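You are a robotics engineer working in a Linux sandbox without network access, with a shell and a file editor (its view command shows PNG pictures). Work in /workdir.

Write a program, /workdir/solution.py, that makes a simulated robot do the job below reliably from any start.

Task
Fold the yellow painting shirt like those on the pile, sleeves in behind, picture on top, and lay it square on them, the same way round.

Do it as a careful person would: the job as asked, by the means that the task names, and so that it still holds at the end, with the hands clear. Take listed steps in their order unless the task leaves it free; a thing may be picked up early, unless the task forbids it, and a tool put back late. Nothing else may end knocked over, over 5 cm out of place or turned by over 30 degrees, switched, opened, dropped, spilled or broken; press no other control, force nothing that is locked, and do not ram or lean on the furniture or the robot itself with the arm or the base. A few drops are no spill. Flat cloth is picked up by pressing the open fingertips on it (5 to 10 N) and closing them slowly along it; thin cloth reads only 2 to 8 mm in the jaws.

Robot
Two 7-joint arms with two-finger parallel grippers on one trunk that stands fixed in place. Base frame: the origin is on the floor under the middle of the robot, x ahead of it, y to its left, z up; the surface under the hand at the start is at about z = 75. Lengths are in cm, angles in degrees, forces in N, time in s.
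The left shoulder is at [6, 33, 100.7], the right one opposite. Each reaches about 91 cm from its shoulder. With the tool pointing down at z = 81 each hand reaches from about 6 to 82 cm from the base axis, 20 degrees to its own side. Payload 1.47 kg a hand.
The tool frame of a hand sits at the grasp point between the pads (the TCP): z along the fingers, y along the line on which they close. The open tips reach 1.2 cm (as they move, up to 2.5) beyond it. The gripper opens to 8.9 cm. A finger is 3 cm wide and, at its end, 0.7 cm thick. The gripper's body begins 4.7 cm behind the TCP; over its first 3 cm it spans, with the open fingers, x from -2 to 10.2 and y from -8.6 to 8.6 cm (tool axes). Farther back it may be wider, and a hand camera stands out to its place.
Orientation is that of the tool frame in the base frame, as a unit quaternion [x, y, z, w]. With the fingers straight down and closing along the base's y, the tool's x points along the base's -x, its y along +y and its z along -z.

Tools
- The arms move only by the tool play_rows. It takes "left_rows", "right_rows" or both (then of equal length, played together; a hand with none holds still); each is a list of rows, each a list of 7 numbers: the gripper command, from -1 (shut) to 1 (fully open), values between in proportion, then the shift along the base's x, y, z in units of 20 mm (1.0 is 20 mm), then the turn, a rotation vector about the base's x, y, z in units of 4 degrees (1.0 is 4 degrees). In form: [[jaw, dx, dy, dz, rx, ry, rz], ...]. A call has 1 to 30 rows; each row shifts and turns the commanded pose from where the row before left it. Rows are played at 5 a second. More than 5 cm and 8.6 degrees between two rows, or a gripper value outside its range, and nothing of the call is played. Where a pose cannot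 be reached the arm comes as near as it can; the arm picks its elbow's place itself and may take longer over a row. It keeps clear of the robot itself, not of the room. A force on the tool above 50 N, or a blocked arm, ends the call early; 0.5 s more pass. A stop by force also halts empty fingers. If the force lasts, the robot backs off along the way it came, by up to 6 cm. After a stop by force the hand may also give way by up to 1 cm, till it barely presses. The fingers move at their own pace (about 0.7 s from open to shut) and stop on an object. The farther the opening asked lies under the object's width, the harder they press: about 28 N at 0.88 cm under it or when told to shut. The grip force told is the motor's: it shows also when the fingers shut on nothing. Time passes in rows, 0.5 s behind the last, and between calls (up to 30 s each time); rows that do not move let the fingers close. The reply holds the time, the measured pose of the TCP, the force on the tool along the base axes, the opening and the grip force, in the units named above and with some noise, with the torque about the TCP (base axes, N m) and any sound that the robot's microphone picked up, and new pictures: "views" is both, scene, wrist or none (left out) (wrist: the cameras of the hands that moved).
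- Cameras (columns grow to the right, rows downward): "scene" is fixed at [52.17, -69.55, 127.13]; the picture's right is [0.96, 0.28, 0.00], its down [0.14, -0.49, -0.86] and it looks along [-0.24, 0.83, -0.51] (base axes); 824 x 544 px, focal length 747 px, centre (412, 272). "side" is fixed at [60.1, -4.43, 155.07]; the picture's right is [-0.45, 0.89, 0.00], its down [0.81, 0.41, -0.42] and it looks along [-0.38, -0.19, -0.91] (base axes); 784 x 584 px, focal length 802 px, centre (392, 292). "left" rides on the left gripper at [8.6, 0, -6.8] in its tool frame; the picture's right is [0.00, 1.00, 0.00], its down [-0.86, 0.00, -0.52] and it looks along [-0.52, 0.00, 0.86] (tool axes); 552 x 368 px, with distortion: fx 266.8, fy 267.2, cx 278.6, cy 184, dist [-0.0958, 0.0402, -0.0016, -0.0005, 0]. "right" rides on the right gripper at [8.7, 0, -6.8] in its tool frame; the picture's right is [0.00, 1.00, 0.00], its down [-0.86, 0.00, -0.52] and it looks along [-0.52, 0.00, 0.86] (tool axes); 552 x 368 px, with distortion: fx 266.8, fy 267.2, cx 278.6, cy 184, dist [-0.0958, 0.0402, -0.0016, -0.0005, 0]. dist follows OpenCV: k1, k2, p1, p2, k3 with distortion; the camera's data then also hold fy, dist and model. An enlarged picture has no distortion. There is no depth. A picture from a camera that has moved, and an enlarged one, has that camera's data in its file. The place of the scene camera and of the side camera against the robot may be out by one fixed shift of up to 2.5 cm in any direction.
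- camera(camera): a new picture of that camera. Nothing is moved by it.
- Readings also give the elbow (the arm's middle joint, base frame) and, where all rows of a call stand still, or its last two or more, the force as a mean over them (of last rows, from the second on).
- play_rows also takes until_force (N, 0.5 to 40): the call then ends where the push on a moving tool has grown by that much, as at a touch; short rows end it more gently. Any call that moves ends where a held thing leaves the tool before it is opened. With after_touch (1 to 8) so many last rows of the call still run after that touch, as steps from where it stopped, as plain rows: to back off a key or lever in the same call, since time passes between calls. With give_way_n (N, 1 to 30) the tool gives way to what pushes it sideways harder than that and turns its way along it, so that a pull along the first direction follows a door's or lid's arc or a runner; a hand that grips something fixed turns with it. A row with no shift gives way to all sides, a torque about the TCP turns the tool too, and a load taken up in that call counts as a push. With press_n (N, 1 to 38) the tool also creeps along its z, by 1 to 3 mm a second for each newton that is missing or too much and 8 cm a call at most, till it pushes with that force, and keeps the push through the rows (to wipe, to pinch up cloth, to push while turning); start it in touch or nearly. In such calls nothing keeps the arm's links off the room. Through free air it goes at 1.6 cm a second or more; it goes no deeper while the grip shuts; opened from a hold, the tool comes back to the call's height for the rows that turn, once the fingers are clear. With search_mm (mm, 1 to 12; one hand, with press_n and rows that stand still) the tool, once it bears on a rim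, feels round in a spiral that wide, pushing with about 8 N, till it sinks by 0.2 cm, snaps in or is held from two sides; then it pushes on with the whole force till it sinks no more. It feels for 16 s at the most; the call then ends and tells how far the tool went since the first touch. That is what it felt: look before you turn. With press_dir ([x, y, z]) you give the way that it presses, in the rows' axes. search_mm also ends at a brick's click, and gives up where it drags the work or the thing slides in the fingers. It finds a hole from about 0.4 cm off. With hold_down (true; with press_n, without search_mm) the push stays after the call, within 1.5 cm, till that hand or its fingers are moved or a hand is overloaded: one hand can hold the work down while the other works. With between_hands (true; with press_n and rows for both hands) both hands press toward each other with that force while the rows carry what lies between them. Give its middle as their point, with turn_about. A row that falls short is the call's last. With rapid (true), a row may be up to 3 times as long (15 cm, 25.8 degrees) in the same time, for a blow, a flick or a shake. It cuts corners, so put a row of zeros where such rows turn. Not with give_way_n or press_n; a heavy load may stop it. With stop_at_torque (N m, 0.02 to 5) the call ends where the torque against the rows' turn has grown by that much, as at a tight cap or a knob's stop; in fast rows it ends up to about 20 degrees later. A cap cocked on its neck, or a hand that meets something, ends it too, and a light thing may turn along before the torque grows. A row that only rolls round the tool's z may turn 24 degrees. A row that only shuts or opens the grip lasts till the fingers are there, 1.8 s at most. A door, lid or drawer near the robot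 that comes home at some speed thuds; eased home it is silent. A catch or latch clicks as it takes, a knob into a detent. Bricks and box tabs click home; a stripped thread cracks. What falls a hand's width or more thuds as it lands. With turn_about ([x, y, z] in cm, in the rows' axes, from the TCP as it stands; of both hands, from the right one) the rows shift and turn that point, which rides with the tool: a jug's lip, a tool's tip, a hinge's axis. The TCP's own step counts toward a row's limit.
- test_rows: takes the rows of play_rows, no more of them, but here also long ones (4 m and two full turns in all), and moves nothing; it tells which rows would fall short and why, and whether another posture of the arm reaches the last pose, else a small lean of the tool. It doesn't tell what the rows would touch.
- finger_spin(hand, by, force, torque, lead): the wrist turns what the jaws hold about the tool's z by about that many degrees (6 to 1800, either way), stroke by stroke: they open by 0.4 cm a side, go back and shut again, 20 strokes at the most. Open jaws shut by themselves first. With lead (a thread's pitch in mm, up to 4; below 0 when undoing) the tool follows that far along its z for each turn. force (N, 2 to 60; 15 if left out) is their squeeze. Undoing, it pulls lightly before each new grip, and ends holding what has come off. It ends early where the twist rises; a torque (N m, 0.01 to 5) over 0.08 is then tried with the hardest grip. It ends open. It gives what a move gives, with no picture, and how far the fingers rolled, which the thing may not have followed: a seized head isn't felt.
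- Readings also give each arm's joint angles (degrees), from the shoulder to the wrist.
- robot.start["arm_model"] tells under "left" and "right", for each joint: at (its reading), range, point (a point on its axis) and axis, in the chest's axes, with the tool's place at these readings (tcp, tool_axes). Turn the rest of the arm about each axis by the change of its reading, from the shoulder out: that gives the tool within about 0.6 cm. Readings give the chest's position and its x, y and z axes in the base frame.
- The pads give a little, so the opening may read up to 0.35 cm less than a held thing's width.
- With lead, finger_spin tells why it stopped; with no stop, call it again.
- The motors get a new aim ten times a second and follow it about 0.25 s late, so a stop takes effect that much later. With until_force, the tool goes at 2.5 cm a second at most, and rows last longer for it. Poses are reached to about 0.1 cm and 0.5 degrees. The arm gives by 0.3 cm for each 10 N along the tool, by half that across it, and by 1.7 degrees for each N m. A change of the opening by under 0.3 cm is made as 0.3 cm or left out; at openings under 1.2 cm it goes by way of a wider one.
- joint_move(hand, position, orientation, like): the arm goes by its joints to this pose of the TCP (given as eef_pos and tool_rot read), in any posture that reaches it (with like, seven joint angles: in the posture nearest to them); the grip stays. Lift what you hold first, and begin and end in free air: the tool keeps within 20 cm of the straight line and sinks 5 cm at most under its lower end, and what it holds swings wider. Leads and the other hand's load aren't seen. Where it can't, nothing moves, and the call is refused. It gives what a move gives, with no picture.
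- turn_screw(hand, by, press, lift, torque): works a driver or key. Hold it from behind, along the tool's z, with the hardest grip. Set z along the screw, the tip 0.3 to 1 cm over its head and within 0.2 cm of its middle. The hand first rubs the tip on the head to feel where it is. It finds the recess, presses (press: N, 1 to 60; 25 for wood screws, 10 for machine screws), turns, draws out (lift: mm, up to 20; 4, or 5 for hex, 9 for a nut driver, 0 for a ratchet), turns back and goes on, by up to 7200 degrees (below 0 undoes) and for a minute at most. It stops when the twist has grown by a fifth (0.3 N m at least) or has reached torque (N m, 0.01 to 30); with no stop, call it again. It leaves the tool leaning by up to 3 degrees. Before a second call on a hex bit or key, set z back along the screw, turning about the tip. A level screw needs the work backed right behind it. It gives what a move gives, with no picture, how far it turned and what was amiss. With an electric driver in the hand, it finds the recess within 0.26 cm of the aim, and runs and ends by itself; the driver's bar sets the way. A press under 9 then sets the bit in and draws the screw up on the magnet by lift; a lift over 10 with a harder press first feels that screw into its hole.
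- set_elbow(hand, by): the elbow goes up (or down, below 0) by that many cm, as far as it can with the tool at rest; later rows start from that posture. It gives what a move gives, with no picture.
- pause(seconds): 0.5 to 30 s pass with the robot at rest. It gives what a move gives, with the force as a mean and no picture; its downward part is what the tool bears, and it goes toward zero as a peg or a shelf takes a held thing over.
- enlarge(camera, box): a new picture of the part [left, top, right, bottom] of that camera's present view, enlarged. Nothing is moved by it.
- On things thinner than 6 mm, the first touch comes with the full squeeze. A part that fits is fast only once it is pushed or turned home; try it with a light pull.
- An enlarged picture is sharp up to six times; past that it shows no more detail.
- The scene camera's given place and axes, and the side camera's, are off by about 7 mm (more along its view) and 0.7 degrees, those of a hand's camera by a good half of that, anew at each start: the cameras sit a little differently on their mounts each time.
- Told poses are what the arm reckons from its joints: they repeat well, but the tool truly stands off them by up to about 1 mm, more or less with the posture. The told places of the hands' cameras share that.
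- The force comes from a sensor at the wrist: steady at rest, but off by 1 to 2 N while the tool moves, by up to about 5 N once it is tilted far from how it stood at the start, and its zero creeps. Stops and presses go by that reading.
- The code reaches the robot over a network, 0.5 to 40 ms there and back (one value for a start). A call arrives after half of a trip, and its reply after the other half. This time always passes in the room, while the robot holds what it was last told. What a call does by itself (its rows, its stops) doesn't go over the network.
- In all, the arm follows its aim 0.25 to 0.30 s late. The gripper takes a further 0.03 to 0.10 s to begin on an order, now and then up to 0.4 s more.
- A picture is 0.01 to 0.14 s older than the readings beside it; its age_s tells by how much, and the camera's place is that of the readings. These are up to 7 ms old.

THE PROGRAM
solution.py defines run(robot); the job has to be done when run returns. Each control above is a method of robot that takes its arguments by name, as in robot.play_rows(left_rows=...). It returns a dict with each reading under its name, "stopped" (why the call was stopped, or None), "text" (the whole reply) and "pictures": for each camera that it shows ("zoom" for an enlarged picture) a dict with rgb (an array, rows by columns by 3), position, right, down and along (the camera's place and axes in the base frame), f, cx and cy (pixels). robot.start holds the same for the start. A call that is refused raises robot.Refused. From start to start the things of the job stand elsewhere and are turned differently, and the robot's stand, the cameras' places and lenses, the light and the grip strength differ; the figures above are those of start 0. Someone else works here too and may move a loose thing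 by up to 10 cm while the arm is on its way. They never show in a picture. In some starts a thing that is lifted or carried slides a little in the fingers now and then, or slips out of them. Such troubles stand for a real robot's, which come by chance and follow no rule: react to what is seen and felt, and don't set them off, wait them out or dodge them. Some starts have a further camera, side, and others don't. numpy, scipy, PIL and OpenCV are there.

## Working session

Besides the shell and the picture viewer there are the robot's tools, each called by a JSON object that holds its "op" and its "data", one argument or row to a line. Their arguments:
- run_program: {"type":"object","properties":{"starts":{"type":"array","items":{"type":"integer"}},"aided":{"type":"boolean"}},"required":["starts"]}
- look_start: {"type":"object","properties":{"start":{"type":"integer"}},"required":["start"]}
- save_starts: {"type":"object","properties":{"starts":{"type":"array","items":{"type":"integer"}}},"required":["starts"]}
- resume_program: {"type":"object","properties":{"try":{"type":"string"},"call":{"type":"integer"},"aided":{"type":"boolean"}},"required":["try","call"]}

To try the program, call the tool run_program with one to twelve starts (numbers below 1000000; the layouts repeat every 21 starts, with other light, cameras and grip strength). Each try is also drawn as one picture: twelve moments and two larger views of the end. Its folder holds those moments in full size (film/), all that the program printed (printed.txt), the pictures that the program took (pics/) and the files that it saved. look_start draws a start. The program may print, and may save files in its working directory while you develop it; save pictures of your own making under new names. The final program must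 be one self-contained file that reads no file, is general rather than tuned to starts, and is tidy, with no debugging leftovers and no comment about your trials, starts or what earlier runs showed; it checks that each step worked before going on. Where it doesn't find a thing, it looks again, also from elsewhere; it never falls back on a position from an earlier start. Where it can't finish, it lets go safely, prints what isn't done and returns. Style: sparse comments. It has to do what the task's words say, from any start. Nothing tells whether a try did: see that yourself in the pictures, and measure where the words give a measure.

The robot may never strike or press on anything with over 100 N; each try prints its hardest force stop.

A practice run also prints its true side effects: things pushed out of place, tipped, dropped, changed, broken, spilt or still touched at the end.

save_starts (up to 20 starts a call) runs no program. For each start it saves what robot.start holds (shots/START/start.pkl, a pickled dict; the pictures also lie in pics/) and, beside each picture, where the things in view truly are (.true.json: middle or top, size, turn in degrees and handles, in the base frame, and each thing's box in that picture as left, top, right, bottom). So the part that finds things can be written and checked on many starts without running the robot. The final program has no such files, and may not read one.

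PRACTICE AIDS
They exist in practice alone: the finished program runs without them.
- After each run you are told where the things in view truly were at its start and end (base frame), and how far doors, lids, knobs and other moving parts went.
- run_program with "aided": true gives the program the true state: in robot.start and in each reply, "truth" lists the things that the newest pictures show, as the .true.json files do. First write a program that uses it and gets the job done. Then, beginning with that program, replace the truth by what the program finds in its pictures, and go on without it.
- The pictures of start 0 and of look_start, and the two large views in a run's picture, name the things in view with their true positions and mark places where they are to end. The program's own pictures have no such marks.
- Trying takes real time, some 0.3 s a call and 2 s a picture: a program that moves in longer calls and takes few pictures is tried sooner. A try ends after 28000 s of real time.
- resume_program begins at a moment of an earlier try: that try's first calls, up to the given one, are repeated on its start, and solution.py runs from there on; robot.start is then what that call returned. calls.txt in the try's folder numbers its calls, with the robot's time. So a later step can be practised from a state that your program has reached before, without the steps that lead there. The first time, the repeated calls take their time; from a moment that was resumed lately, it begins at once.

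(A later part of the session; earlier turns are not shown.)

```bash
cd /workdir; cat dev/core.py
```

```text
"""Spreads the crumpled shirt face down, folds it and lays it on the pile. Lengths in cm, angles in degrees."""
import itertools

import cv2
import numpy as np
from scipy.spatial.transform import Rotation

HANDS = ("left", "right")
SIDE = {"left": 1, "right": -1}
OTHER = {"left": "right", "right": "left"}
SHOULDER = {h: np.array([6.0, 33.0 * SIDE[h], 100.7]) for h in HANDS}
WRIST_SPAN = (22.5, 62.5)
FULL_OPEN = 8.9
TIP = 2.45

# In tool axes, from the shut fingertips.
CAMERA_AT = np.array([8.65, 0.0, -9.25])
CAMERA_TILT = 31.1
HAND_CORNERS = np.array([[-2, 7, -7], [-2, -7, -7], [4, 7, -7], [4, -7, -7], [11, 2, -8], [11, -2, -8], [-6, 0, -11]])
HAND_BALLS = np.array([[0, 0, -2.5, 3], [0, 4.5, -7.5, 3], [0, -4.5, -7.5, 3], [8.7, 0, -10, 3], [-4, 0, -13.5, 3],
                       [0, 0, -12.5, 5.5], [0, 0, -20.5, 5.5], [0, 0, -28.5, 6.5]])

TABLE = 75.0
HEM = 31.6
LENGTH = 43.5
CUFF = 9.8
LOAD = 2.5
BITE = 3.0
CELL = 0.2
ALLOWED = (0.75, 0.8, 0.8, 0.85, 0.9, 0.95, 1.0, 1.0)


class Trouble(Exception):
    """A step did not work out."""


# ---------------------------------------------------------------- geometry

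def unit(v):
    v = np.asarray(v, float)
    return v / max(np.linalg.norm(v), 1e-9)


def heading(deg):
    return np.array([np.cos(np.radians(deg)), np.sin(np.radians(deg))])


def bearing(v):
    return float(np.degrees(np.arctan2(v[1], v[0])))


def wrap(deg, period=360):
    return (deg + period / 2) % period - period / 2


def dist(a, b):
    return float(np.linalg.norm(np.subtract(a, b)))


def signed_area(polygon):
    x, y = np.asarray(polygon).T
    return float(x @ np.roll(y, -1) - y @ np.roll(x, -1)) / 2


def centroid(polygon):
    m = cv2.moments(np.asarray(polygon, np.float32))
    return np.array([m["m10"], m["m01"]]) / m["m00"]


def depth_in(polygon, point):
    return cv2.pointPolygonTest(np.asarray(polygon, np.float32), (float(point[0]), float(point[1])), True)


def hull(points):
    return cv2.convexHull(np.asarray(points, np.float32))[:, 0].astype(float)


def overlap(a, b):
    return cv2.intersectConvexConvex(np.float32(a), np.float32(b))[0] > 0


class Frame:
    """A place on the table with a size: u points to the collar, v to the left of that."""

    def __init__(self, origin, turn, size=(0, 0)):
        self.origin, self.turn, self.size = np.asarray(origin, float), turn, np.asarray(size, float)
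        self.u, self.v = heading(turn), heading(turn + 90)

    def world(self, points):
        return self.origin + np.asarray(points, float) @ [self.u, self.v]

    def local(self, points):
        return (np.asarray(points, float) - self.origin) @ np.transpose([self.u, self.v])

    def corners(self, margin=0.0):
        return self.world(np.array([(1, 1), (-1, 1), (-1, -1), (1, -1)]) * (self.size / 2 + margin))

    def pushed(self, way, length, turn):
        chord = length * np.sinc(turn / 360) * heading(self.turn + way + turn / 2)
        return Frame(self.origin + chord, self.turn + turn, self.size)


# ---------------------------------------------------------------- arms
# A pose is [x, y, z, az, tx, ty, opening]: the place of the shut fingertips, the bearing of the hand's
# camera side, and the lean by which the fingertips swing away from straight down.

def orientation(az, tx=0.0, ty=0.0):
    return Rotation.from_rotvec([ty, -tx, 0], degrees=True) * Rotation.from_euler("ZX", [az, 180], degrees=True)


def finger_axis(lean):
    size = np.radians(np.linalg.norm(lean))
    return np.r_[unit(lean) * np.sin(size), -np.cos(size)]


def heel(lean):
    """Where the fingertips' middle is when their lower corner stands on the origin."""
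    tilt = np.linalg.norm(lean)
    return 1.5 * np.r_[unit(lean) * np.cos(np.radians(tilt)) * min(1, tilt / 40), np.sin(np.radians(tilt))]


def outward(hand, p):
    return bearing(np.asarray(p)[:2] - SHOULDER[hand][:2])


def radius(hand, p):
    return dist(np.asarray(p)[:2], SHOULDER[hand][:2])


def wrist_of(hand, p, lean):
    z = finger_axis(lean)
    arm = np.asarray(p) - SHOULDER[hand] - 27.15 * z
    return SHOULDER[hand] + arm - 7.6 * unit(arm - z * (arm @ z))


def strain(hand, p, lean):
    """By how much a pose puts the wrist too far from the shoulder, or (below 0) too near."""
    span = dist(wrist_of(hand, p, lean), SHOULDER[hand])
    return span - np.clip(span, *WRIST_SPAN)


def within_reach(hand, pose):
    """The pose, leant as far as the arm needs to get there, with the hand's body clear of the table."""
    pose = pose.copy()
    out = heading(outward(hand, pose))
    now = strain(hand, pose[:3], pose[4:6])
    while now and np.linalg.norm(pose[4:6]) < 75:
        lean = pose[4:6] + np.sign(now) * out
        then = strain(hand, pose[:3], lean)
        if abs(then) >= abs(now):
            break
        pose[4:6], now = lean, then
    pose[2] = max(pose[2], TABLE + 0.7 - orientation(*pose[3:6]).apply(HAND_CORNERS)[:, 2].min())
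    return pose


def arm_balls(hand, p, az, lean):
    """Centres and radii of balls that cover hand and forearm."""
    wrist = wrist_of(hand, p, lean)
    line = wrist - SHOULDER[hand]
    span = min(np.linalg.norm(line), 64.8)
    along = (span ** 2 + 29.8 ** 2 - 35.1 ** 2) / (2 * span)
    up = unit([0, 0, 1] - unit(line) * unit(line)[2])
    elbow = SHOULDER[hand] + unit(line) * along + up * np.sqrt(max(29.8 ** 2 - along ** 2, 0))
    forearm = [np.r_[wrist + (elbow - wrist) * t, 6.5] for t in np.linspace(0, 1, 5)]
    return np.vstack([np.c_[p + orientation(az, *lean).apply(HAND_BALLS[:, :3]), HAND_BALLS[:, 3]], forearm])


def gap(balls, others):
    apart = np.linalg.norm(balls[:, None, :3] - others[:, :3], axis=2)
    return float(np.min(apart - balls[:, 3:] - others[:, 3]))


def each(hands, **fields):
    return {h: dict(fields) for h in hands}


def parked(hand):
    return dict(p=np.r_[SHOULDER[hand][:2] + [32, 12 * SIDE[hand]], TABLE + 34], az=20 * SIDE[hand], lean=(0, 0))


def viewing_pose(hand, target, height):
    """Pose whose camera has the target in the part of its picture that the fingers leave free."""
    az = outward(hand, target)
    for back in np.arange(0, 45, 2.0):
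        eye = np.r_[target[:2] - back * heading(az), TABLE + height]
        lean = heading(az) * (CAMERA_TILT - 9.5 + np.degrees(np.arctan2(back, height)))
        p = eye - orientation(az, *lean).apply(CAMERA_AT)
        if strain(hand, p, lean) <= 0:
            break
    return dict(p=p, az=az, lean=lean, w=FULL_OPEN)


class Arms:
    FIELDS = {"p": slice(0, 3), "xy": slice(0, 2), "z": 2, "az": 3, "lean": slice(4, 6), "w": 6}

    def __init__(self, robot):
        self.robot = robot
        self.reply = robot.start
        self.pose = {}
        for h in HANDS:
            self._read_pose(h)

    def _read_pose(self, hand):
        z = self.rotation(hand).as_matrix()[:, 2]
        lean = unit(z[:2]) * np.degrees(np.arccos(np.clip(-z[2], -1, 1)))
        upright = Rotation.from_rotvec([-lean[1], lean[0], 0], degrees=True) * self.rotation(hand)
        wound = outward(hand, self.tip(hand)) + SIDE[hand] * self.reply[hand + "_joint angles"][6]
        az = wound + wrap(bearing(upright.as_matrix()[:, 0]) - wound)
        opening = 0.0 if self.reply[hand + "_gripper_force"] > 5 else self.reply[hand + "_gripper_width"]
        self.pose[hand] = np.r_[self.tip(hand), az, lean, opening]

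    def rotation(self, hand):
        return Rotation.from_quat(self.reply[hand + "_tool_rot"])

    def tip(self, hand):
        return self.reply[hand + "_eef_pos"] + self.rotation(hand).apply([0, 0, TIP])

    def holds(self, hand):
        return self.pose[hand][6] < 0.1 and 0.08 < self.reply[hand + "_gripper_width"] < 2

    def _sample(self, ways, speed, spin):
        hands = [h for h in HANDS if any(h in way for way in ways)]
        now = {h: np.r_[self.tip(h), self.pose[h][3:]] for h in hands}
        track = {h: [] for h in hands}
        for way in ways:
            goal = {h: now[h].copy() for h in hands}
            for h in hands:
                for key, value in way.get(h, {}).items():
                    if key == "by":
                        goal[h][:3] += value
                    else:
                        goal[h][self.FIELDS[key]] = value
            count = way.get("rows", 1)
            if "rows" not in way:
                for h in hands:
                    change = within_reach(h, goal[h]) - within_reach(h, now[h])
                    seconds = max(np.linalg.norm(change[:3]) / way.get("speed", speed), np.linalg.norm(change[3:6]) / spin)
                    count = max(count, int(np.ceil(5 * seconds)))
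            for h in hands:
                track[h] += [within_reach(h, now[h] + (goal[h] - now[h]) * (i + 1) / count) for i in range(count)]
            now = goal
        return track

    def _rows(self, hand, poses, scale):
        p, turn = np.array(self.reply[hand + "_eef_pos"], float), self.rotation(hand)
        rows = []
        for pose in poses:
            shift = pose[:3] - TIP * finger_axis(pose[4:6]) - p
            shift *= min(1, scale * 4.95 / max(1e-6, np.linalg.norm(shift)))
            spin = (orientation(*pose[3:6]) * turn.inv()).as_rotvec(degrees=True)
            spin *= min(1, scale * 8.55 / max(1e-6, np.linalg.norm(spin)))
            jaw = np.clip(2 * pose[6] / FULL_OPEN - 1, -1, 1)
            rows.append([float(v) for v in (jaw, *shift / 2, *spin / 4)])
            p, turn = p + shift, Rotation.from_rotvec(spin, degrees=True) * turn
        return rows

    def move(self, *ways, speed=23.0, **options):
        """Plays waypoints {hand: {field: value}}; tells whether all were played."""
        scale = 2 if options.get("rapid") else 1
        track = self._sample(ways, speed, 39 * scale)
        for first in range(0, len(next(iter(track.values()))), 30):
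            part = {h: poses[first:first + 30] for h, poses in track.items()}
            rows = {h + "_rows": self._rows(h, poses, scale) for h, poses in part.items()}
            self.reply = self.robot.play_rows(**rows, **options)
            self.pose.update({h: poses[-1] for h, poses in part.items()})
            if self.reply["stopped"] or self._lag(part) > 5:
                for h in part:
                    self._read_pose(h)
                return False
        return True

    def _lag(self, hands):
        return max(dist(self.tip(h), self.pose[h][:3]) for h in hands)

    def _twist(self, hand):
        """How far the arm's posture has wound away from the plain elbow-up one."""
        joints = self.reply[hand + "_joint angles"]
        return max(abs(joints[0]) - 45, abs(joints[2]), abs(joints[4]) - 10)

    def _by_joints(self, hand, p, az, lean, **_):
        """Goes to a pose, or above it if it is low, in the plain posture."""
        pose = within_reach(hand, np.r_[p[:2], max(p[2], TABLE + 16), az, lean])
        out = outward(hand, pose)
        like = [-SIDE[hand] * out, -10, 0, 100, 0, 80, SIDE[hand] * (az - out)]
        try:
            self.reply = self.robot.joint_move(
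                hand=hand, position=(pose[:3] - TIP * finger_axis(pose[4:6])).tolist(),
                orientation=orientation(*pose[3:6]).as_quat().tolist(), like=[float(v) for v in like])
        except self.robot.Refused:
            return
        self._read_pose(hand)

    def park(self, hand):
        pose = parked(hand)
        there = dist(self.tip(hand), pose["p"]) < 2 or self.move({hand: pose}, speed=35, rapid=True)
        if not there or self._twist(hand) > 45:
            self._by_joints(hand, **pose)

    def fly(self, poses):
        """Brings empty hands to poses through free air, with any other empty hand out of the way."""
        for h in HANDS:
            if not self.holds(h) and (h not in poses or self._twist(h) > 60):
                self.park(h)
        for again in range(3):
            arrived = self.move(poses, speed=35, rapid=True) and self._lag(poses) < 1.5
            if arrived and (again or max(map(self._twist, poses)) < 80):
                return
            self.move(each(poses, by=[0, 0, 5]))
            for h in poses:
                self.park(h)
            for h in poses:
                self._by_joints(h, **poses[h])
        raise Trouble("an arm does not get to its place")

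    def picture(self, hand, box=None):
        if box is None:
            return self.robot.camera(camera=hand)["pictures"][hand]
        return self.robot.enlarge(camera=hand, box=list(box))["pictures"]["zoom"]


def pinch_options(hand, grip, slack, wall, facing):
    """Poses in which the shut fingertips stand on a grip (spot, way inward), with their cost."""
    spot, inward = grip
    out = outward(hand, spot)
    options = []
    for turn in range(-180, 180, 15):
        az = out + wrap(bearing(inward) + 90 + turn - out)
        if abs(wrap(turn, 180)) > slack or abs(az - out) > 135:
            continue
        for size in (0, -8, 8, -15, 15, -21, 22, 29, 36, 43, 50):
            lean = heading(az) * size
            p = np.r_[spot, TABLE] + heel(lean)
            if strain(hand, p, lean) or strain(hand, p + [0, 0, 3], lean):
                continue
            balls = arm_balls(hand, p, az, lean)
            if np.max(balls[:, 0] + balls[:, 3]) < wall:
                cost = 0.6 * abs(wrap(turn, 180)) + 0.7 * abs(size) + 0.15 * abs(az - (out if facing is None else facing))
                options.append((cost, {hand: dict(p=p, az=az, lean=lean)}, balls))
    return options


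def plan_pinch(grips, slack, wall, facing=None):
    """Cost and poses for {hand: grip}, with the two arms clear of each other."""
    options = [pinch_options(h, grip, slack, wall, facing) for h, grip in grips.items()]
    for choice in sorted(itertools.product(*options), key=lambda choice: sum(option[0] for option in choice)):
        costs, poses, balls = zip(*choice)
        if len(choice) == 1 or gap(*balls) > 1:
            return sum(costs), {**poses[0], **poses[-1]}
    return np.inf, None


# ---------------------------------------------------------------- cameras

def project(pic, points):
    ray = np.asarray(points, float) - pic["position"]
    depth = np.maximum(ray @ pic["along"], 1e-3)
    x, y = np.clip(ray @ pic["right"] / depth, -1.6, 1.6), np.clip(ray @ pic["down"] / depth, -1.6, 1.6)
    if "dist" in pic:
        k1, k2, p1, p2, k3 = pic["dist"]
        r = x * x + y * y
        x, y = x * k + 2 * p1 * x * y + p2 * (r + 2 * x * x), y * k + p1 * (r + 2 * y * y) + 2 * p2 * x * y
    return np.stack([pic["cx"] + pic["f"] * x, pic["cy"] + pic.get("fy", pic["f"]) * y], -1)


def colour_ratios(rgb):
    log = np.log(cv2.GaussianBlur(rgb.astype(np.float32), (0, 0), 0.8) + 4)
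    return log[..., 0] - log[..., 1], log[..., 1] - log[..., 2], log[..., 1]


def disc(cm):
    size = 2 * int(round(cm / CELL)) + 1
    return cv2.getStructuringElement(cv2.MORPH_ELLIPSE, (size, size))


class View:
    """A picture redrawn as a map of a level plane; rows run along x, columns along y."""

    def __init__(self, pic, centre, height, half=50.0):
        self.pic, self.height = pic, height
        self.eye = np.asarray(pic["position"], float)
        self.origin = np.asarray(centre, float)[:2] - half
        steps = np.arange(int(2 * half / CELL)) * CELL
        x, y = np.meshgrid(steps + self.origin[0], steps + self.origin[1], indexing="ij")
        self.xy = np.stack([x, y], -1)
        uv = project(pic, np.dstack([x, y, np.full_like(x, height)])).astype(np.float32)
        red, yellow, light = colour_ratios(pic["rgb"])
        lit = light > np.percentile(light, 60) - 0.85
        top = lit & (red < np.percentile(red[lit], 15))
        layers = np.dstack([red - np.median(red[top]), yellow - np.median(yellow[top]), lit, light]).astype(np.float32)
        red, yellow, lit, self.light = np.moveaxis(cv2.remap(layers, uv[..., 0], uv[..., 1], cv2.INTER_LINEAR), -1, 0)
        self.cloth = (red + 0.4 * yellow > 0.33) & ((lit > 0.9) | (yellow > 0.4))
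        self.seen = (lit > 0.9) | self.cloth
        self.pink = self.cloth & (red > 0.4) & (yellow < 0.2)
        self.table = self.seen & (red - 0.4 * yellow < 0.1) & ~self.cloth

    def cells(self, points):
        return (np.asarray(points) - self.origin)[..., ::-1] / CELL

    def fill(self, polygon):
        mask = np.zeros(self.cloth.shape, np.uint8)
        cv2.fillPoly(mask, [np.round(self.cells(polygon) * 16).astype(np.int32)], 1, shift=4)
        return mask

    def sample(self, layer, points):
        at = self.cells(points).astype(np.float32)
        return cv2.remap(layer, at[..., 0], at[..., 1], cv2.INTER_LINEAR, borderMode=cv2.BORDER_REPLICATE)

    def scale(self, height):
        """How much larger things at another height show in this map."""
        return (self.eye[2] - self.height) / (self.eye[2] - height)

    def hidden_by(self, polygon, top):
        seen_at = [self.eye[:2] + (polygon - self.eye[:2]) * self.scale(z) for z in (TABLE, top)]
        return self.fill(hull(np.vstack(seen_at))) > 0

    def outlines(self, mask, least=60.0, neck=0.4):
        """Anticlockwise outlines of a mask's patches, largest first."""
        mask = cv2.morphologyEx(mask.astype(np.uint8), cv2.MORPH_OPEN, disc(neck))
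        found = cv2.findContours(mask, cv2.RETR_EXTERNAL, cv2.CHAIN_APPROX_NONE)[0]
        found = [c[:, 0, ::-1] * CELL + self.origin for c in found if cv2.contourArea(c) * CELL ** 2 > least]
        return sorted((c if signed_area(c) > 0 else c[::-1] for c in found), key=signed_area, reverse=True)

    def whole(self, outline, table):
        rim = cv2.dilate(self.fill(outline), disc(1.2)) > cv2.dilate(self.fill(outline), disc(0.6))
        return np.count_nonzero(rim & ~self.seen & cv2.erode(self.fill(table), disc(1.0))) * CELL ** 2 < 1.5

    def print_on(self, outline):
        """The points of the shirt's pink picture that show inside an outline."""
        pink = cv2.morphologyEx(self.pink.astype(np.uint8), cv2.MORPH_OPEN, disc(0.4))
        return self.xy[(pink & self.fill(outline)) > 0]

    def seams(self, folded, margin=0):
        """The fine lines where the front of a folded shirt's collar belongs."""
        grid = np.mgrid[4 - margin:9 + margin:CELL, -5.6 - margin:5.6 + margin:CELL]
        light = self.sample(self.light, folded.world(np.moveaxis(grid, 0, -1)))
        return np.clip(cv2.GaussianBlur(light, (0, 0), 1.2) - cv2.GaussianBlur(light, (0, 0), 4), -0.06, 0.06)

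    def block(self, outline, turn, foot):
        """The frame of a folded garment whose top lies in this map's plane and whose sides go down to foot."""
        axes = Frame(self.eye[:2], turn)
        low, high = axes.local(outline).min(0), axes.local(outline).max(0)
        low, high = np.where(low > 0, low / self.scale(foot), low), np.where(high < 0, high / self.scale(foot), high)
        return Frame(axes.world((low + high) / 2), turn, high - low + CELL)


# ---------------------------------------------------------------- shapes

def side_at(points, u, side, spread=1.5):
    """How far an outline, given in the shirt's frame, reaches to one side at a place along it."""
    return np.max(side * points[abs(points[:, 0] - u) < spread, 1], initial=-99)


def end_at(points, v, end, spread=1.5):
    return end * side_at(points[:, ::-1], v, end, spread)


def fit_shape(view, outline, rim, body, turn=None):
    """Misfits and frames, best first, in which the rim points lie on the outline and the body points inside it."""
    inside = view.fill(outline)
    depth = CELL * (cv2.distanceTransform(inside, cv2.DIST_L2, 5) - cv2.distanceTransform(1 - inside, cv2.DIST_L2, 5))
    model = np.array(rim + body) @ [1, 1j]

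    def misfit(poses):
        at = (poses[:, :2] @ [1, 1j])[:, None] + np.exp(1j * np.radians(poses[:, 2:])) * model
        on, within = np.split(view.sample(depth, np.stack([at.real, at.imag], -1)), [len(rim)], axis=1)
        askew = 0 if turn is None else abs(wrap(poses[:, 2] - turn)) > 35
        return np.sqrt(np.minimum(on ** 2, 25).mean(1)) + 0.5 * np.clip(-within, 0, 5).mean(1) + 5 * askew

    span = int(0.3 * np.ptp(model.imag) / CELL)
    chords = np.roll(outline, -span, 0) - np.roll(outline, span, 0)
    seeds = np.c_[outline, np.degrees(np.arctan2(chords[:, 1], chords[:, 0])) + 90][::span // 4]
    steps = np.array(list(itertools.product(range(-2, 3), repeat=3))) * [1, 1, 60 / span ** 0.75]
    fits = []
    for pose in seeds[np.argsort(misfit(seeds))[:14]]:
        for size in (1.0, 0.5, 0.25, 0.1):
            pose = pose + size * steps[np.argmin(misfit(pose + size * steps))]
        fits.append((misfit(pose[None])[0], Frame(pose[:2], pose[2])))
    return sorted(fits, key=lambda fit: fit[0])


def find_hem(view, outline, expected):
    """The frame on the hem's middle, if the hem lies open; a rough fit will do where it was expected."""
    rim = [(0, v) for v in np.linspace(-14.5, 14.5, 11)] + list(itertools.product(np.linspace(1.5, 17, 6), (HEM / 2, -HEM / 2)))
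    body = list(itertools.product(np.linspace(6, 24, 4), np.linspace(-12, 12, 4)))
    for turn, limit in ((None, 0.5), (expected, 0.5 if expected is None else 1.2)):
        error, hem = fit_shape(view, outline, rim, body, turn)[0]
        if error < limit:
            return hem
    return None


def find_cuffs(view, outline):
    """The upper corners of sleeve ends that lie open, best first."""
    fits = []
    for s in (1, -1):
        rim = [(0, v) for v in np.linspace(-4.2, 4.2, 5)] + [(u, s * (CUFF / 2 + 0.08 * u)) for u in range(1, 12, 2)]
        rim += [(u, -s * (CUFF / 2 + 0.15 * u)) for u in (1, 2, 3)]
        body = list(itertools.product((3, 7, 11, 15), (-3, 0, 3)))
        fits += [(error, cuff.world([0, s * CUFF / 2])) for error, cuff in fit_shape(view, outline, rim, body)]
    return [corner for error, corner in sorted(fits, key=lambda fit: fit[0]) if error < 0.47]


def find_neck(shirt, outline):
    """The point midway between the collar's two corners."""
    points = shirt.local(outline)
    middle = points[points[:, 0] > points[:, 0].max() - 1.5, 1]
    points = points[abs(points[:, 1] - np.clip((middle.min() + middle.max()) / 2, -2, 2)) < 9]
    return shirt.world(np.mean([points[np.argmax(points[:, 0] + 0.25 * s * points[:, 1])] for s in (1, -1)], 0))


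def side_grip(hem, outline, side, inset=2.0):
    """Grip across a side edge, next to the hem's corner."""
    points = hem.local(outline)
    u = points[np.argmax(side * points[:, 1] - points[:, 0] - 99 * (points[:, 0] > 7)), 0] + inset
    return hem.world([u, side * (side_at(points, u, side) - BITE)]), -side * hem.v


def end_grip(shirt, outline, v, end):
    """Grip across the hem's edge (end -1) or the shoulders' edge (end 1)."""
    return shirt.world([end_at(shirt.local(outline), v, end) - end * BITE, v]), -end * shirt.u


def tip_grip(outline, tip):
    inward = unit(outline[np.linalg.norm(outline - tip, axis=1) < 7].mean(0) - tip + 0.01 * (centroid(outline) - tip))
    return tip + BITE * inward, inward


def lies_flat(hem, outline):
    points = hem.local(outline)
    sides = np.array([[side_at(points, u, s, 0.5) for u in range(4, 21, 4)] for s in (1, -1)])
    sleeves = np.array([side_at(points, 32, s, 7) for s in (1, -1)])
    tops = np.array([[end_at(points, s * v, 1) for v in (5, 11)] for s in (1, -1)])
    corners = min(depth_in(outline, hem.world([0, s * HEM / 2])) for s in (1, -1))
    return (corners > -1.6 and np.all(abs(sides - HEM / 2) < 1.3) and np.all(sleeves > HEM / 2 + 2.5)
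            and np.all(abs(tops - [LENGTH, LENGTH - 2.5]) < 2.2) and np.all(abs(tops[0] - tops[1]) < 1.8))


def jut(folded, outline):
    """How far anything stands out from the straight run of a folded shirt's sides and fold."""
    points, (length, width) = folded.local(outline), folded.size / 2 - 2
    along, across = np.linspace(-length, length, 18), np.linspace(-width, width, 14)
    edges = [(along, [side_at(points, u, s, 0.6) for u in along]) for s in (1, -1)]
    edges.append((across, [-end_at(points, v, -1, 0.6) for v in across]))
    return max(np.max(reach - np.polyval(np.polyfit(at, reach, 1), at)) for at, reach in edges)
```

```bash
cd /workdir; sed -n 1,330p dev/job.py
```

```text
# ---------------------------------------------------------------- the job

def pair(centre, facing, width, z):
    """Poses of two hands that hold a line of cloth between them."""
    lean = 18 * abs(np.sin(np.radians(facing)))
    return {h: dict(p=np.r_[centre + SIDE[h] * width / 2 * heading(facing + 90), z], az=facing, lean=(0, -SIDE[h] * lean))
            for h in HANDS}


def pusher(hand, pile, way, back=0.0):
    """Pose with both open fingertips against the lowest shirt's side, the hand leaning clear of what lies above."""
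    ahead = heading(pile.turn + way)
    p = np.r_[pile.origin - ahead * (pile.size[1] / 2 + 1.0 + back), TABLE - 1.0]
    out = outward(hand, p)
    lean = min(range(31), key=lambda size: 10 * abs(strain(hand, p, size * ahead)) + abs(size - 14))
    p[2] += 0.03 * lean + 0.18 * abs(strain(hand, p, lean * ahead))
    return dict(p=p, az=out + wrap(bearing(-ahead) - out), lean=lean * ahead, w=FULL_OPEN)


def apart(a, b):
    """How far one frame is from another, its turn counted in."""
    return dist(a.origin, b.origin) + 0.12 * abs(wrap(a.turn - b.turn))


def laying_strain(place):
    """How far beyond easy reach the hands get in laying a folded shirt on a place."""
    radii = np.array([[radius(h, place.world([u, 7 * SIDE[h]])) for u in (11, -8)] for h in HANDS])
    return np.maximum(radii - 77, 0).max(1).sum() + np.maximum(30 - radii, 0).sum()


class Job:
    def __init__(self, robot):
        self.arms = Arms(robot)
        self.table = self.near = self.wall = self.left = self.collar = None
        self.pile = self.home = self.pile_top = self.picture = self.neckline = None
        self.where = self.ends = self.expected = None
        self.aim = np.zeros(2)

    # ------------------------------------------------------------ seeing

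    def overview(self, x=56, height=68):
        self.arms.fly({h: viewing_pose(h, np.array([x, 28.0 * SIDE[h]]), height) for h in HANDS})
        return [View(self.arms.picture(h), (55, 0), TABLE, 90) for h in HANDS]

    def patches(self, views, least_print=0.0):
        """The middles of the cloth patches on the table, the likeliest pile first."""
        found = [(view.whole(c, self.table), len(view.print_on(c)) * CELL ** 2, centroid(c))
                 for view in views for c in view.outlines(view.cloth, neck=3)]
        found.sort(key=lambda patch: patch[:2], reverse=True)
        return [spot for _, area, spot in found if area >= least_print and depth_in(self.table, spot) > 0]

    def survey(self):
        """Finds the table's top, the pile and, roughly, the shirt."""
        for x, height in ((56, 68), (46, 74), (66, 74)):
            views = self.overview(x, height)
            tops = [c for view in views for c in view.outlines(view.table, neck=1.5)[:1]]
            if not tops:
                continue
            self.table = hull(np.vstack(tops))
            (self.near, _), (self.wall, self.left) = self.table.min(0), self.table.max(0)
            self.collar = float(np.clip(self.near - 1.5, 27, 36))
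            for spot in self.patches(views, 10):
                if self.measure_pile(spot):
                    others = [other for other in self.patches(views) if dist(other, spot) > 15]
                    self.where = others[0] if others else np.array([self.near + 25, self.middle()])
                    return
        raise Trouble("the pile was not found")

    def view_of(self, where, height, level, box, hand=None):
        hand = hand or min(HANDS, key=lambda h: radius(h, where))
        self.arms.fly({hand: viewing_pose(hand, where, height)})
        return View(self.arms.picture(hand, box), where, level)

    def sight(self, spot, top):
        """Frame, outline and view of the folded shirts at a spot, if they show whole and alone."""
        for height in (46, 60):
            view = self.view_of(spot, height, top - 1.2, (86, 0, 466, 253))
            for outline in view.outlines(view.cloth) + view.outlines(view.cloth, neck=3):
                _, sides, angle = cv2.minAreaRect(np.float32(outline))
                picture = view.print_on(outline)
                if (16 < min(sides) < 25 and max(sides) < 29 and signed_area(outline) > 0.8 * np.prod(sides)
                        and len(picture) * CELL ** 2 > 10 and dist(centroid(outline), spot) < 14 and view.whole(outline, self.table)):
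                    turn = angle + 90 * round((bearing(centroid(outline) - picture.mean(0)) - angle) / 90)
                    return view.block(outline, wrap(turn), TABLE + 0.5), outline, view
        return None

    def measure_pile(self, spot):
        """Takes the pile's height, size and place, and where its picture and its collar sit."""
        for _ in range(3):
            rough = self.sight(spot, TABLE + 4)
            if rough is None:
                return False
            self.pile_top = self.feel_height(rough[0].origin)
            seen = self.sight(rough[0].origin, self.pile_top)
            if seen and dist(seen[0].origin, rough[0].origin) < 2:
                self.home, outline, view = seen
                self.pile, self.picture = self.home, self.home.local(view.print_on(outline))
                self.neckline = view.seams(self.home)
                return True
        return False

    def find_pile(self, load=0.0):
        seen = self.sight(self.pile.origin, self.pile_top + load)
        if not seen:
            for spot in self.patches(self.overview(), 10):
                if not seen and (load or dist(spot, self.where) > 15):
                    seen = self.sight(spot, self.pile_top + load)
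        if seen:
            self.pile = Frame(seen[0].origin, seen[0].turn, self.home.size)
        return bool(seen)

    def follow_pile(self):
        """Looks at the bare pile again; if someone has moved it, it belongs there from now on."""
        before = self.pile
        if self.find_pile() and apart(before, self.pile) > 3:
            self.home = Frame(self.home.origin + self.pile.origin - before.origin,
                              self.home.turn + self.pile.turn - before.turn, self.home.size)

    def feel_height(self, spot):
        hand = min(HANDS, key=lambda h: radius(h, spot))
        self.arms.fly({hand: dict(p=np.r_[spot, TABLE + 11], az=outward(hand, spot), lean=(0, 0), w=1.5)})
        self.arms.move({hand: dict(z=TABLE)}, speed=5, until_force=3)
        height = self.arms.tip(hand)[2] + 0.03 * self.arms.reply[hand + "_force"][2]
        self.arms.move({hand: dict(by=[0, 0, 8])})
        return height

    def look(self, height=64, level=0.5, hand=None):
        """A view of the shirt and its outline."""
        box = (76, 0, 476, 267)
        for attempt in range(4):
            view = self.view_of(self.where, height, TABLE + level, box, hand)
            free = view.fill(self.table) & ~view.hidden_by(self.pile.corners(2), self.pile_top)
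            free = free | (cv2.dilate(view.fill(self.table), disc(8)) > view.fill(self.table))
            outlines = view.outlines(view.cloth & free)
            if outlines and (hand or attempt > 1 or view.whole(outlines[0], self.table)):
                self.where = centroid(outlines[0])
                return view, outlines[0]
            self.where = centroid(outlines[0]) if outlines else np.array([self.near + 25, self.middle() + 25 * (attempt - 1)])
            height, box = 70, box if outlines else None
        raise Trouble("the shirt was not found")

    # ------------------------------------------------------------ room on the table

    def free_span(self):
        return self.pile.corners()[:, 1].max() + 3, self.left - 3

    def middle(self):
        return float(np.clip(np.mean(self.free_span()), -14, 14))

    def clear_line(self, pile):
        """The least y on which the spread shirt keeps clear of the pile."""
        corners = pile.corners()
        rim = np.vstack([np.linspace(a, b, 5) for a, b in zip(corners, np.roll(corners, 1, 0))])
        return float(np.max(rim[:, 1] + np.where(rim[:, 0] < self.collar + 24, 27, 20)))

    def hem_room(self, reach):
        """How far from the robot's middle the hem may lie for both hands to get at it with that reach."""
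        return np.sqrt(reach ** 2 - (self.collar + LENGTH - 9) ** 2) - 27

    def make_room(self):
        limit = min(self.left - 26, self.hem_room(82), 17)
        if self.clear_line(self.pile) > limit:
            _, push = self.best_push(self.pushes(lambda pile: 3 * max(self.clear_line(pile) - limit + 3, 0)))
            if not self.push(push):
                raise Trouble("the pile did not move aside")

    # ------------------------------------------------------------ moving the pile

    def pushes(self, cost_of):
        """Pushes along arcs (way, length, turn), and None for no push, cheapest first."""
        options = [(cost_of(self.pile), None)]
        for push in itertools.product((90, -90), range(2, 45), range(-60, 61, 4)):
            if abs(push[2]) < 2.8 * push[1]:
                options.append((cost_of(self.pile.pushed(*push)) + 1.5 + 0.04 * push[1] + 0.02 * abs(push[2]), push))
        return sorted(options, key=lambda option: option[0])

    def pile_hand(self):
        return min(HANDS, key=lambda h: radius(h, self.home.origin))

    def best_push(self, options, obstacle=None, homeward=False):
        """The first push that the hand can make and, unless it is homeward, undo."""
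        hand = self.pile_hand()
        for cost, push in options:
            if push is None:
                return cost, None
            way, length, turn = push
            path = [self.pile.pushed(way, length * s, turn * s) for s in (1, 0.7, 0.4)]
            if obstacle is not None and any(overlap(pile.corners(), obstacle.corners(2.5)) for pile in path):
                continue
            poses = [pusher(hand, self.pile, way), pusher(hand, path[0], way), pusher(hand, path[0], -way)]
            strains, wind, overhang = ((6, 4), 165, 4.5) if homeward else ((6, 1.5, 1.5), 150, 1.5)
            if (min(depth_in(self.table, corner) for corner in path[0].corners()) > -overhang
                    and all(abs(strain(hand, p["p"], p["lean"])) < most and abs(p["az"] - outward(hand, p["p"])) < wind
                            for p, most in zip(poses, strains))):
                return cost, push

    def push(self, push, load=0.0):
        """Tells whether the pile arrived."""
        if push is None:
            return True
        arms, hand = self.arms, self.pile_hand()
        way, length, turn = push
        path = [self.pile.pushed(way, length * s, turn * s) for s in np.linspace(0, 1, int(length / 1.8) + 2)]
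        start = pusher(hand, self.pile, way, back=3)
        arms.fly({hand: dict(start, p=start["p"] + [0, 0, 16])})
        arms.move({hand: dict(by=[0, 0, -7])})
        arms.move({hand: dict(z=start["p"][2])}, speed=5, until_force=6)
        if arms.tip(hand)[2] < start["p"][2] + 0.9:
            arms.move({hand: pusher(hand, path[0], way), "speed": 6},
                      *({hand: pusher(hand, pile, way), "rows": 1} for pile in path[1:]), until_force=15)
            self.pile = path[-1]
            arms.move({hand: dict(by=np.r_[-3 * heading(self.pile.turn + way), 0.6])})
        arms.move({hand: dict(by=[0, 0, 14])})
        self.find_pile(load)
        return apart(self.pile, path[-1]) < 6

    def return_pile(self):
        for limit in (2.0, 3.2, 3.2, 3.2):
            if apart(self.pile, self.home) > limit:
                self.push(self.best_push(self.pushes(lambda pile: 2 * apart(pile, self.home)), homeward=True)[1], LOAD)
        if dist(self.pile.origin, self.home.origin) > 4.5:
            raise Trouble("the pile is not back in its place")

    # ------------------------------------------------------------ handling cloth

    def plan(self, grips, slack, hands=None, twist=0):
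        """The cheapest way to give grips to hands: cost, poses and {hand: grip}."""
        plans = []
        for order in [hands] if hands else itertools.permutations(HANDS, len(grips)):
            given = dict(zip(order, grips))
            facing = bearing(given["left"][0] - given["right"][0]) - 90 if len(given) == 2 else None
            if facing is None or abs(wrap(facing)) < 125:
                plans.append((*plan_pinch(given, slack, self.wall, None if facing is None else wrap(facing) + twist), given))
        return min(plans, key=lambda plan: plan[0], default=(np.inf, None, None))

    def pinch(self, plan, opening=BITE + 1.8, force=7, level=TABLE):
        """One finger holds the cloth on the grip's spot while the other sweeps its edge into the jaws."""
        _, poses, grips = plan
        if poses is None:
            raise Trouble("the cloth is out of reach")
        arms, empty = self.arms, list(poses)
        sweep = {}
        for h, (_, inward) in grips.items():
            line = heading(poses[h]["az"] + 90)
            sweep[h] = np.r_[line * (line @ inward) * opening / 2, 0]

        def over(height, share):
            return {h: dict(poses[h], p=poses[h]["p"] - share * sweep[h] + [0, 0, level - TABLE + height], w=opening) for h in empty}

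        arms.fly(over(7, 1))
        for share, press in ((1, force), (0.7, force + 2)):
            if not arms.move(over(0.6, share), speed=12):
                break
            arms.move({**each(empty), "rows": 2}, {**{h: dict(w=0, by=sweep[h]) for h in empty}, "rows": round(opening)},
                      {**each(empty), "rows": 1}, press_n=press)
            empty = [h for h in poses if not arms.holds(h)]
            if not empty:
                return list(poses)
            arms.move(each(empty, by=[0, 0, 4]), {**over(4, 0.7), "rows": 4})
        raise Trouble("the fingers did not catch the cloth")

    def haul(self, *ways, **options):
        """Moves hands that hold cloth, and checks that they still do."""
        played = self.arms.move(*ways, **options)
        if not played or not all(self.arms.holds(h) for h in HANDS if h in ways[0]):
            raise Trouble("the cloth slipped from the fingers")

    def release(self, ways, brush=BITE):
        """Opens, and strokes the edge that stood between the fingers down along {hand: way}."""
        rise = each(ways, by=[0, 0, 9], w=2.6)
        if not self.arms.move({**{h: dict(w=2.6, by=np.r_[0.3 * way, 0]) for h, way in ways.items()}, "rows": 2},
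                              {**{h: dict(by=np.r_[brush * way, 0.6]) for h, way in ways.items()}, "speed": 8}, rise):
            self.arms.move({**each(ways, w=2.6), "rows": 2}, rise)

    def swing(self, goal):
        """Waypoints that bring two hands to their poses with the line between them turning evenly."""
        arms = self.arms
        ends = []
        for tips in ([arms.tip(h) for h in HANDS], [goal[h]["p"] for h in HANDS]):
            line = (tips[0] - tips[1])[:2]
            ends.append(np.r_[np.mean(tips, 0)[:2], wrap(bearing(line) - 90), np.linalg.norm(line)])
        ways = []
        for s in np.linspace(0, 1, 2 + int(abs(ends[1][2] - ends[0][2]) / 22))[1:]:
            state = ends[0] + s * (ends[1] - ends[0])
            way = pair(state[:2], *state[2:], 0)
            for h in HANDS:
                now = arms.pose[h]
                way[h]["p"][2] = now[2] + (goal[h]["p"][2] - now[2]) * s ** 0.5
                way[h].update(az=now[3] + s * (goal[h]["az"] - now[3]), lean=now[4:6] + s * (goal[h]["lean"] - now[4:6]))
            ways.append(way)
        return ways

    def lay(self, end, facing, length, width, drop, crosswise=False):
        """Lifts the shirt by both hands and draws it out flat along the table to end."""
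        arms = self.arms
        ahead = heading(facing)
        now = wrap(bearing(arms.tip("left") - arms.tip("right")) - 90)
        twist = {h: 90 * np.sign(-facing if abs(facing) > 45 else arms.pose[h][3] - now) * crosswise for h in HANDS}

        def at(back, height):
            poses = pair(end - back * ahead, facing, width, TABLE + height)
            return {h: dict(pose, az=facing + twist[h]) for h, pose in poses.items()}

        self.haul(each(HANDS, by=[0, 0, 5]), *self.swing(at(length + 4, drop + 5)))
        self.haul(at(length - 1, drop - 2), at(8, 5), {**at(0, 1.0), "speed": 12})
        self.ends, self.expected = [arms.tip(h)[:2] for h in HANDS], facing
        self.release({h: ahead if crosswise else SIDE[h] * heading(facing + 90) for h in HANDS}, BITE + 1.5)
        self.where = end - length / 2 * ahead

    def lay_ahead(self, slack=0.0):
        low, high = self.free_span()
        width = dist(self.arms.tip("left")[:2], self.arms.tip("right")[:2]) + slack
        width = min(width, 2 * min(self.middle() - low, high - self.middle()) - 6)
        self.lay(np.array([max(self.near + 3, 31) + 35, self.middle()]), 0, 35, max(width, 22), 38)

    def trail(self, hand, keep):
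        """Hangs the shirt from one hand and draws it to that hand's side, so that its farthest point trails."""
        side, x, y = SIDE[hand], max(self.near + 17, 44), self.middle()
        az = np.clip(self.arms.pose[hand][3], -75, 75)
        self.haul({hand: dict(by=[0, 0, 12])},
                  {hand: dict(p=[x, y - 15 * side, TABLE + 56], az=az, lean=(0, 0))})
        end = [x, y + 32 * side, TABLE + 22] if keep else [x, max(y + 19 * side, self.free_span()[0] + 7), TABLE + 2.5]
        self.haul({hand: dict(p=[x, y + 10 * side, TABLE + 26])}, {hand: dict(p=end)})
        if not keep:
            self.release({hand: np.array([0, side])})
        self.where = np.array([x, y])

    def let_go(self):
```

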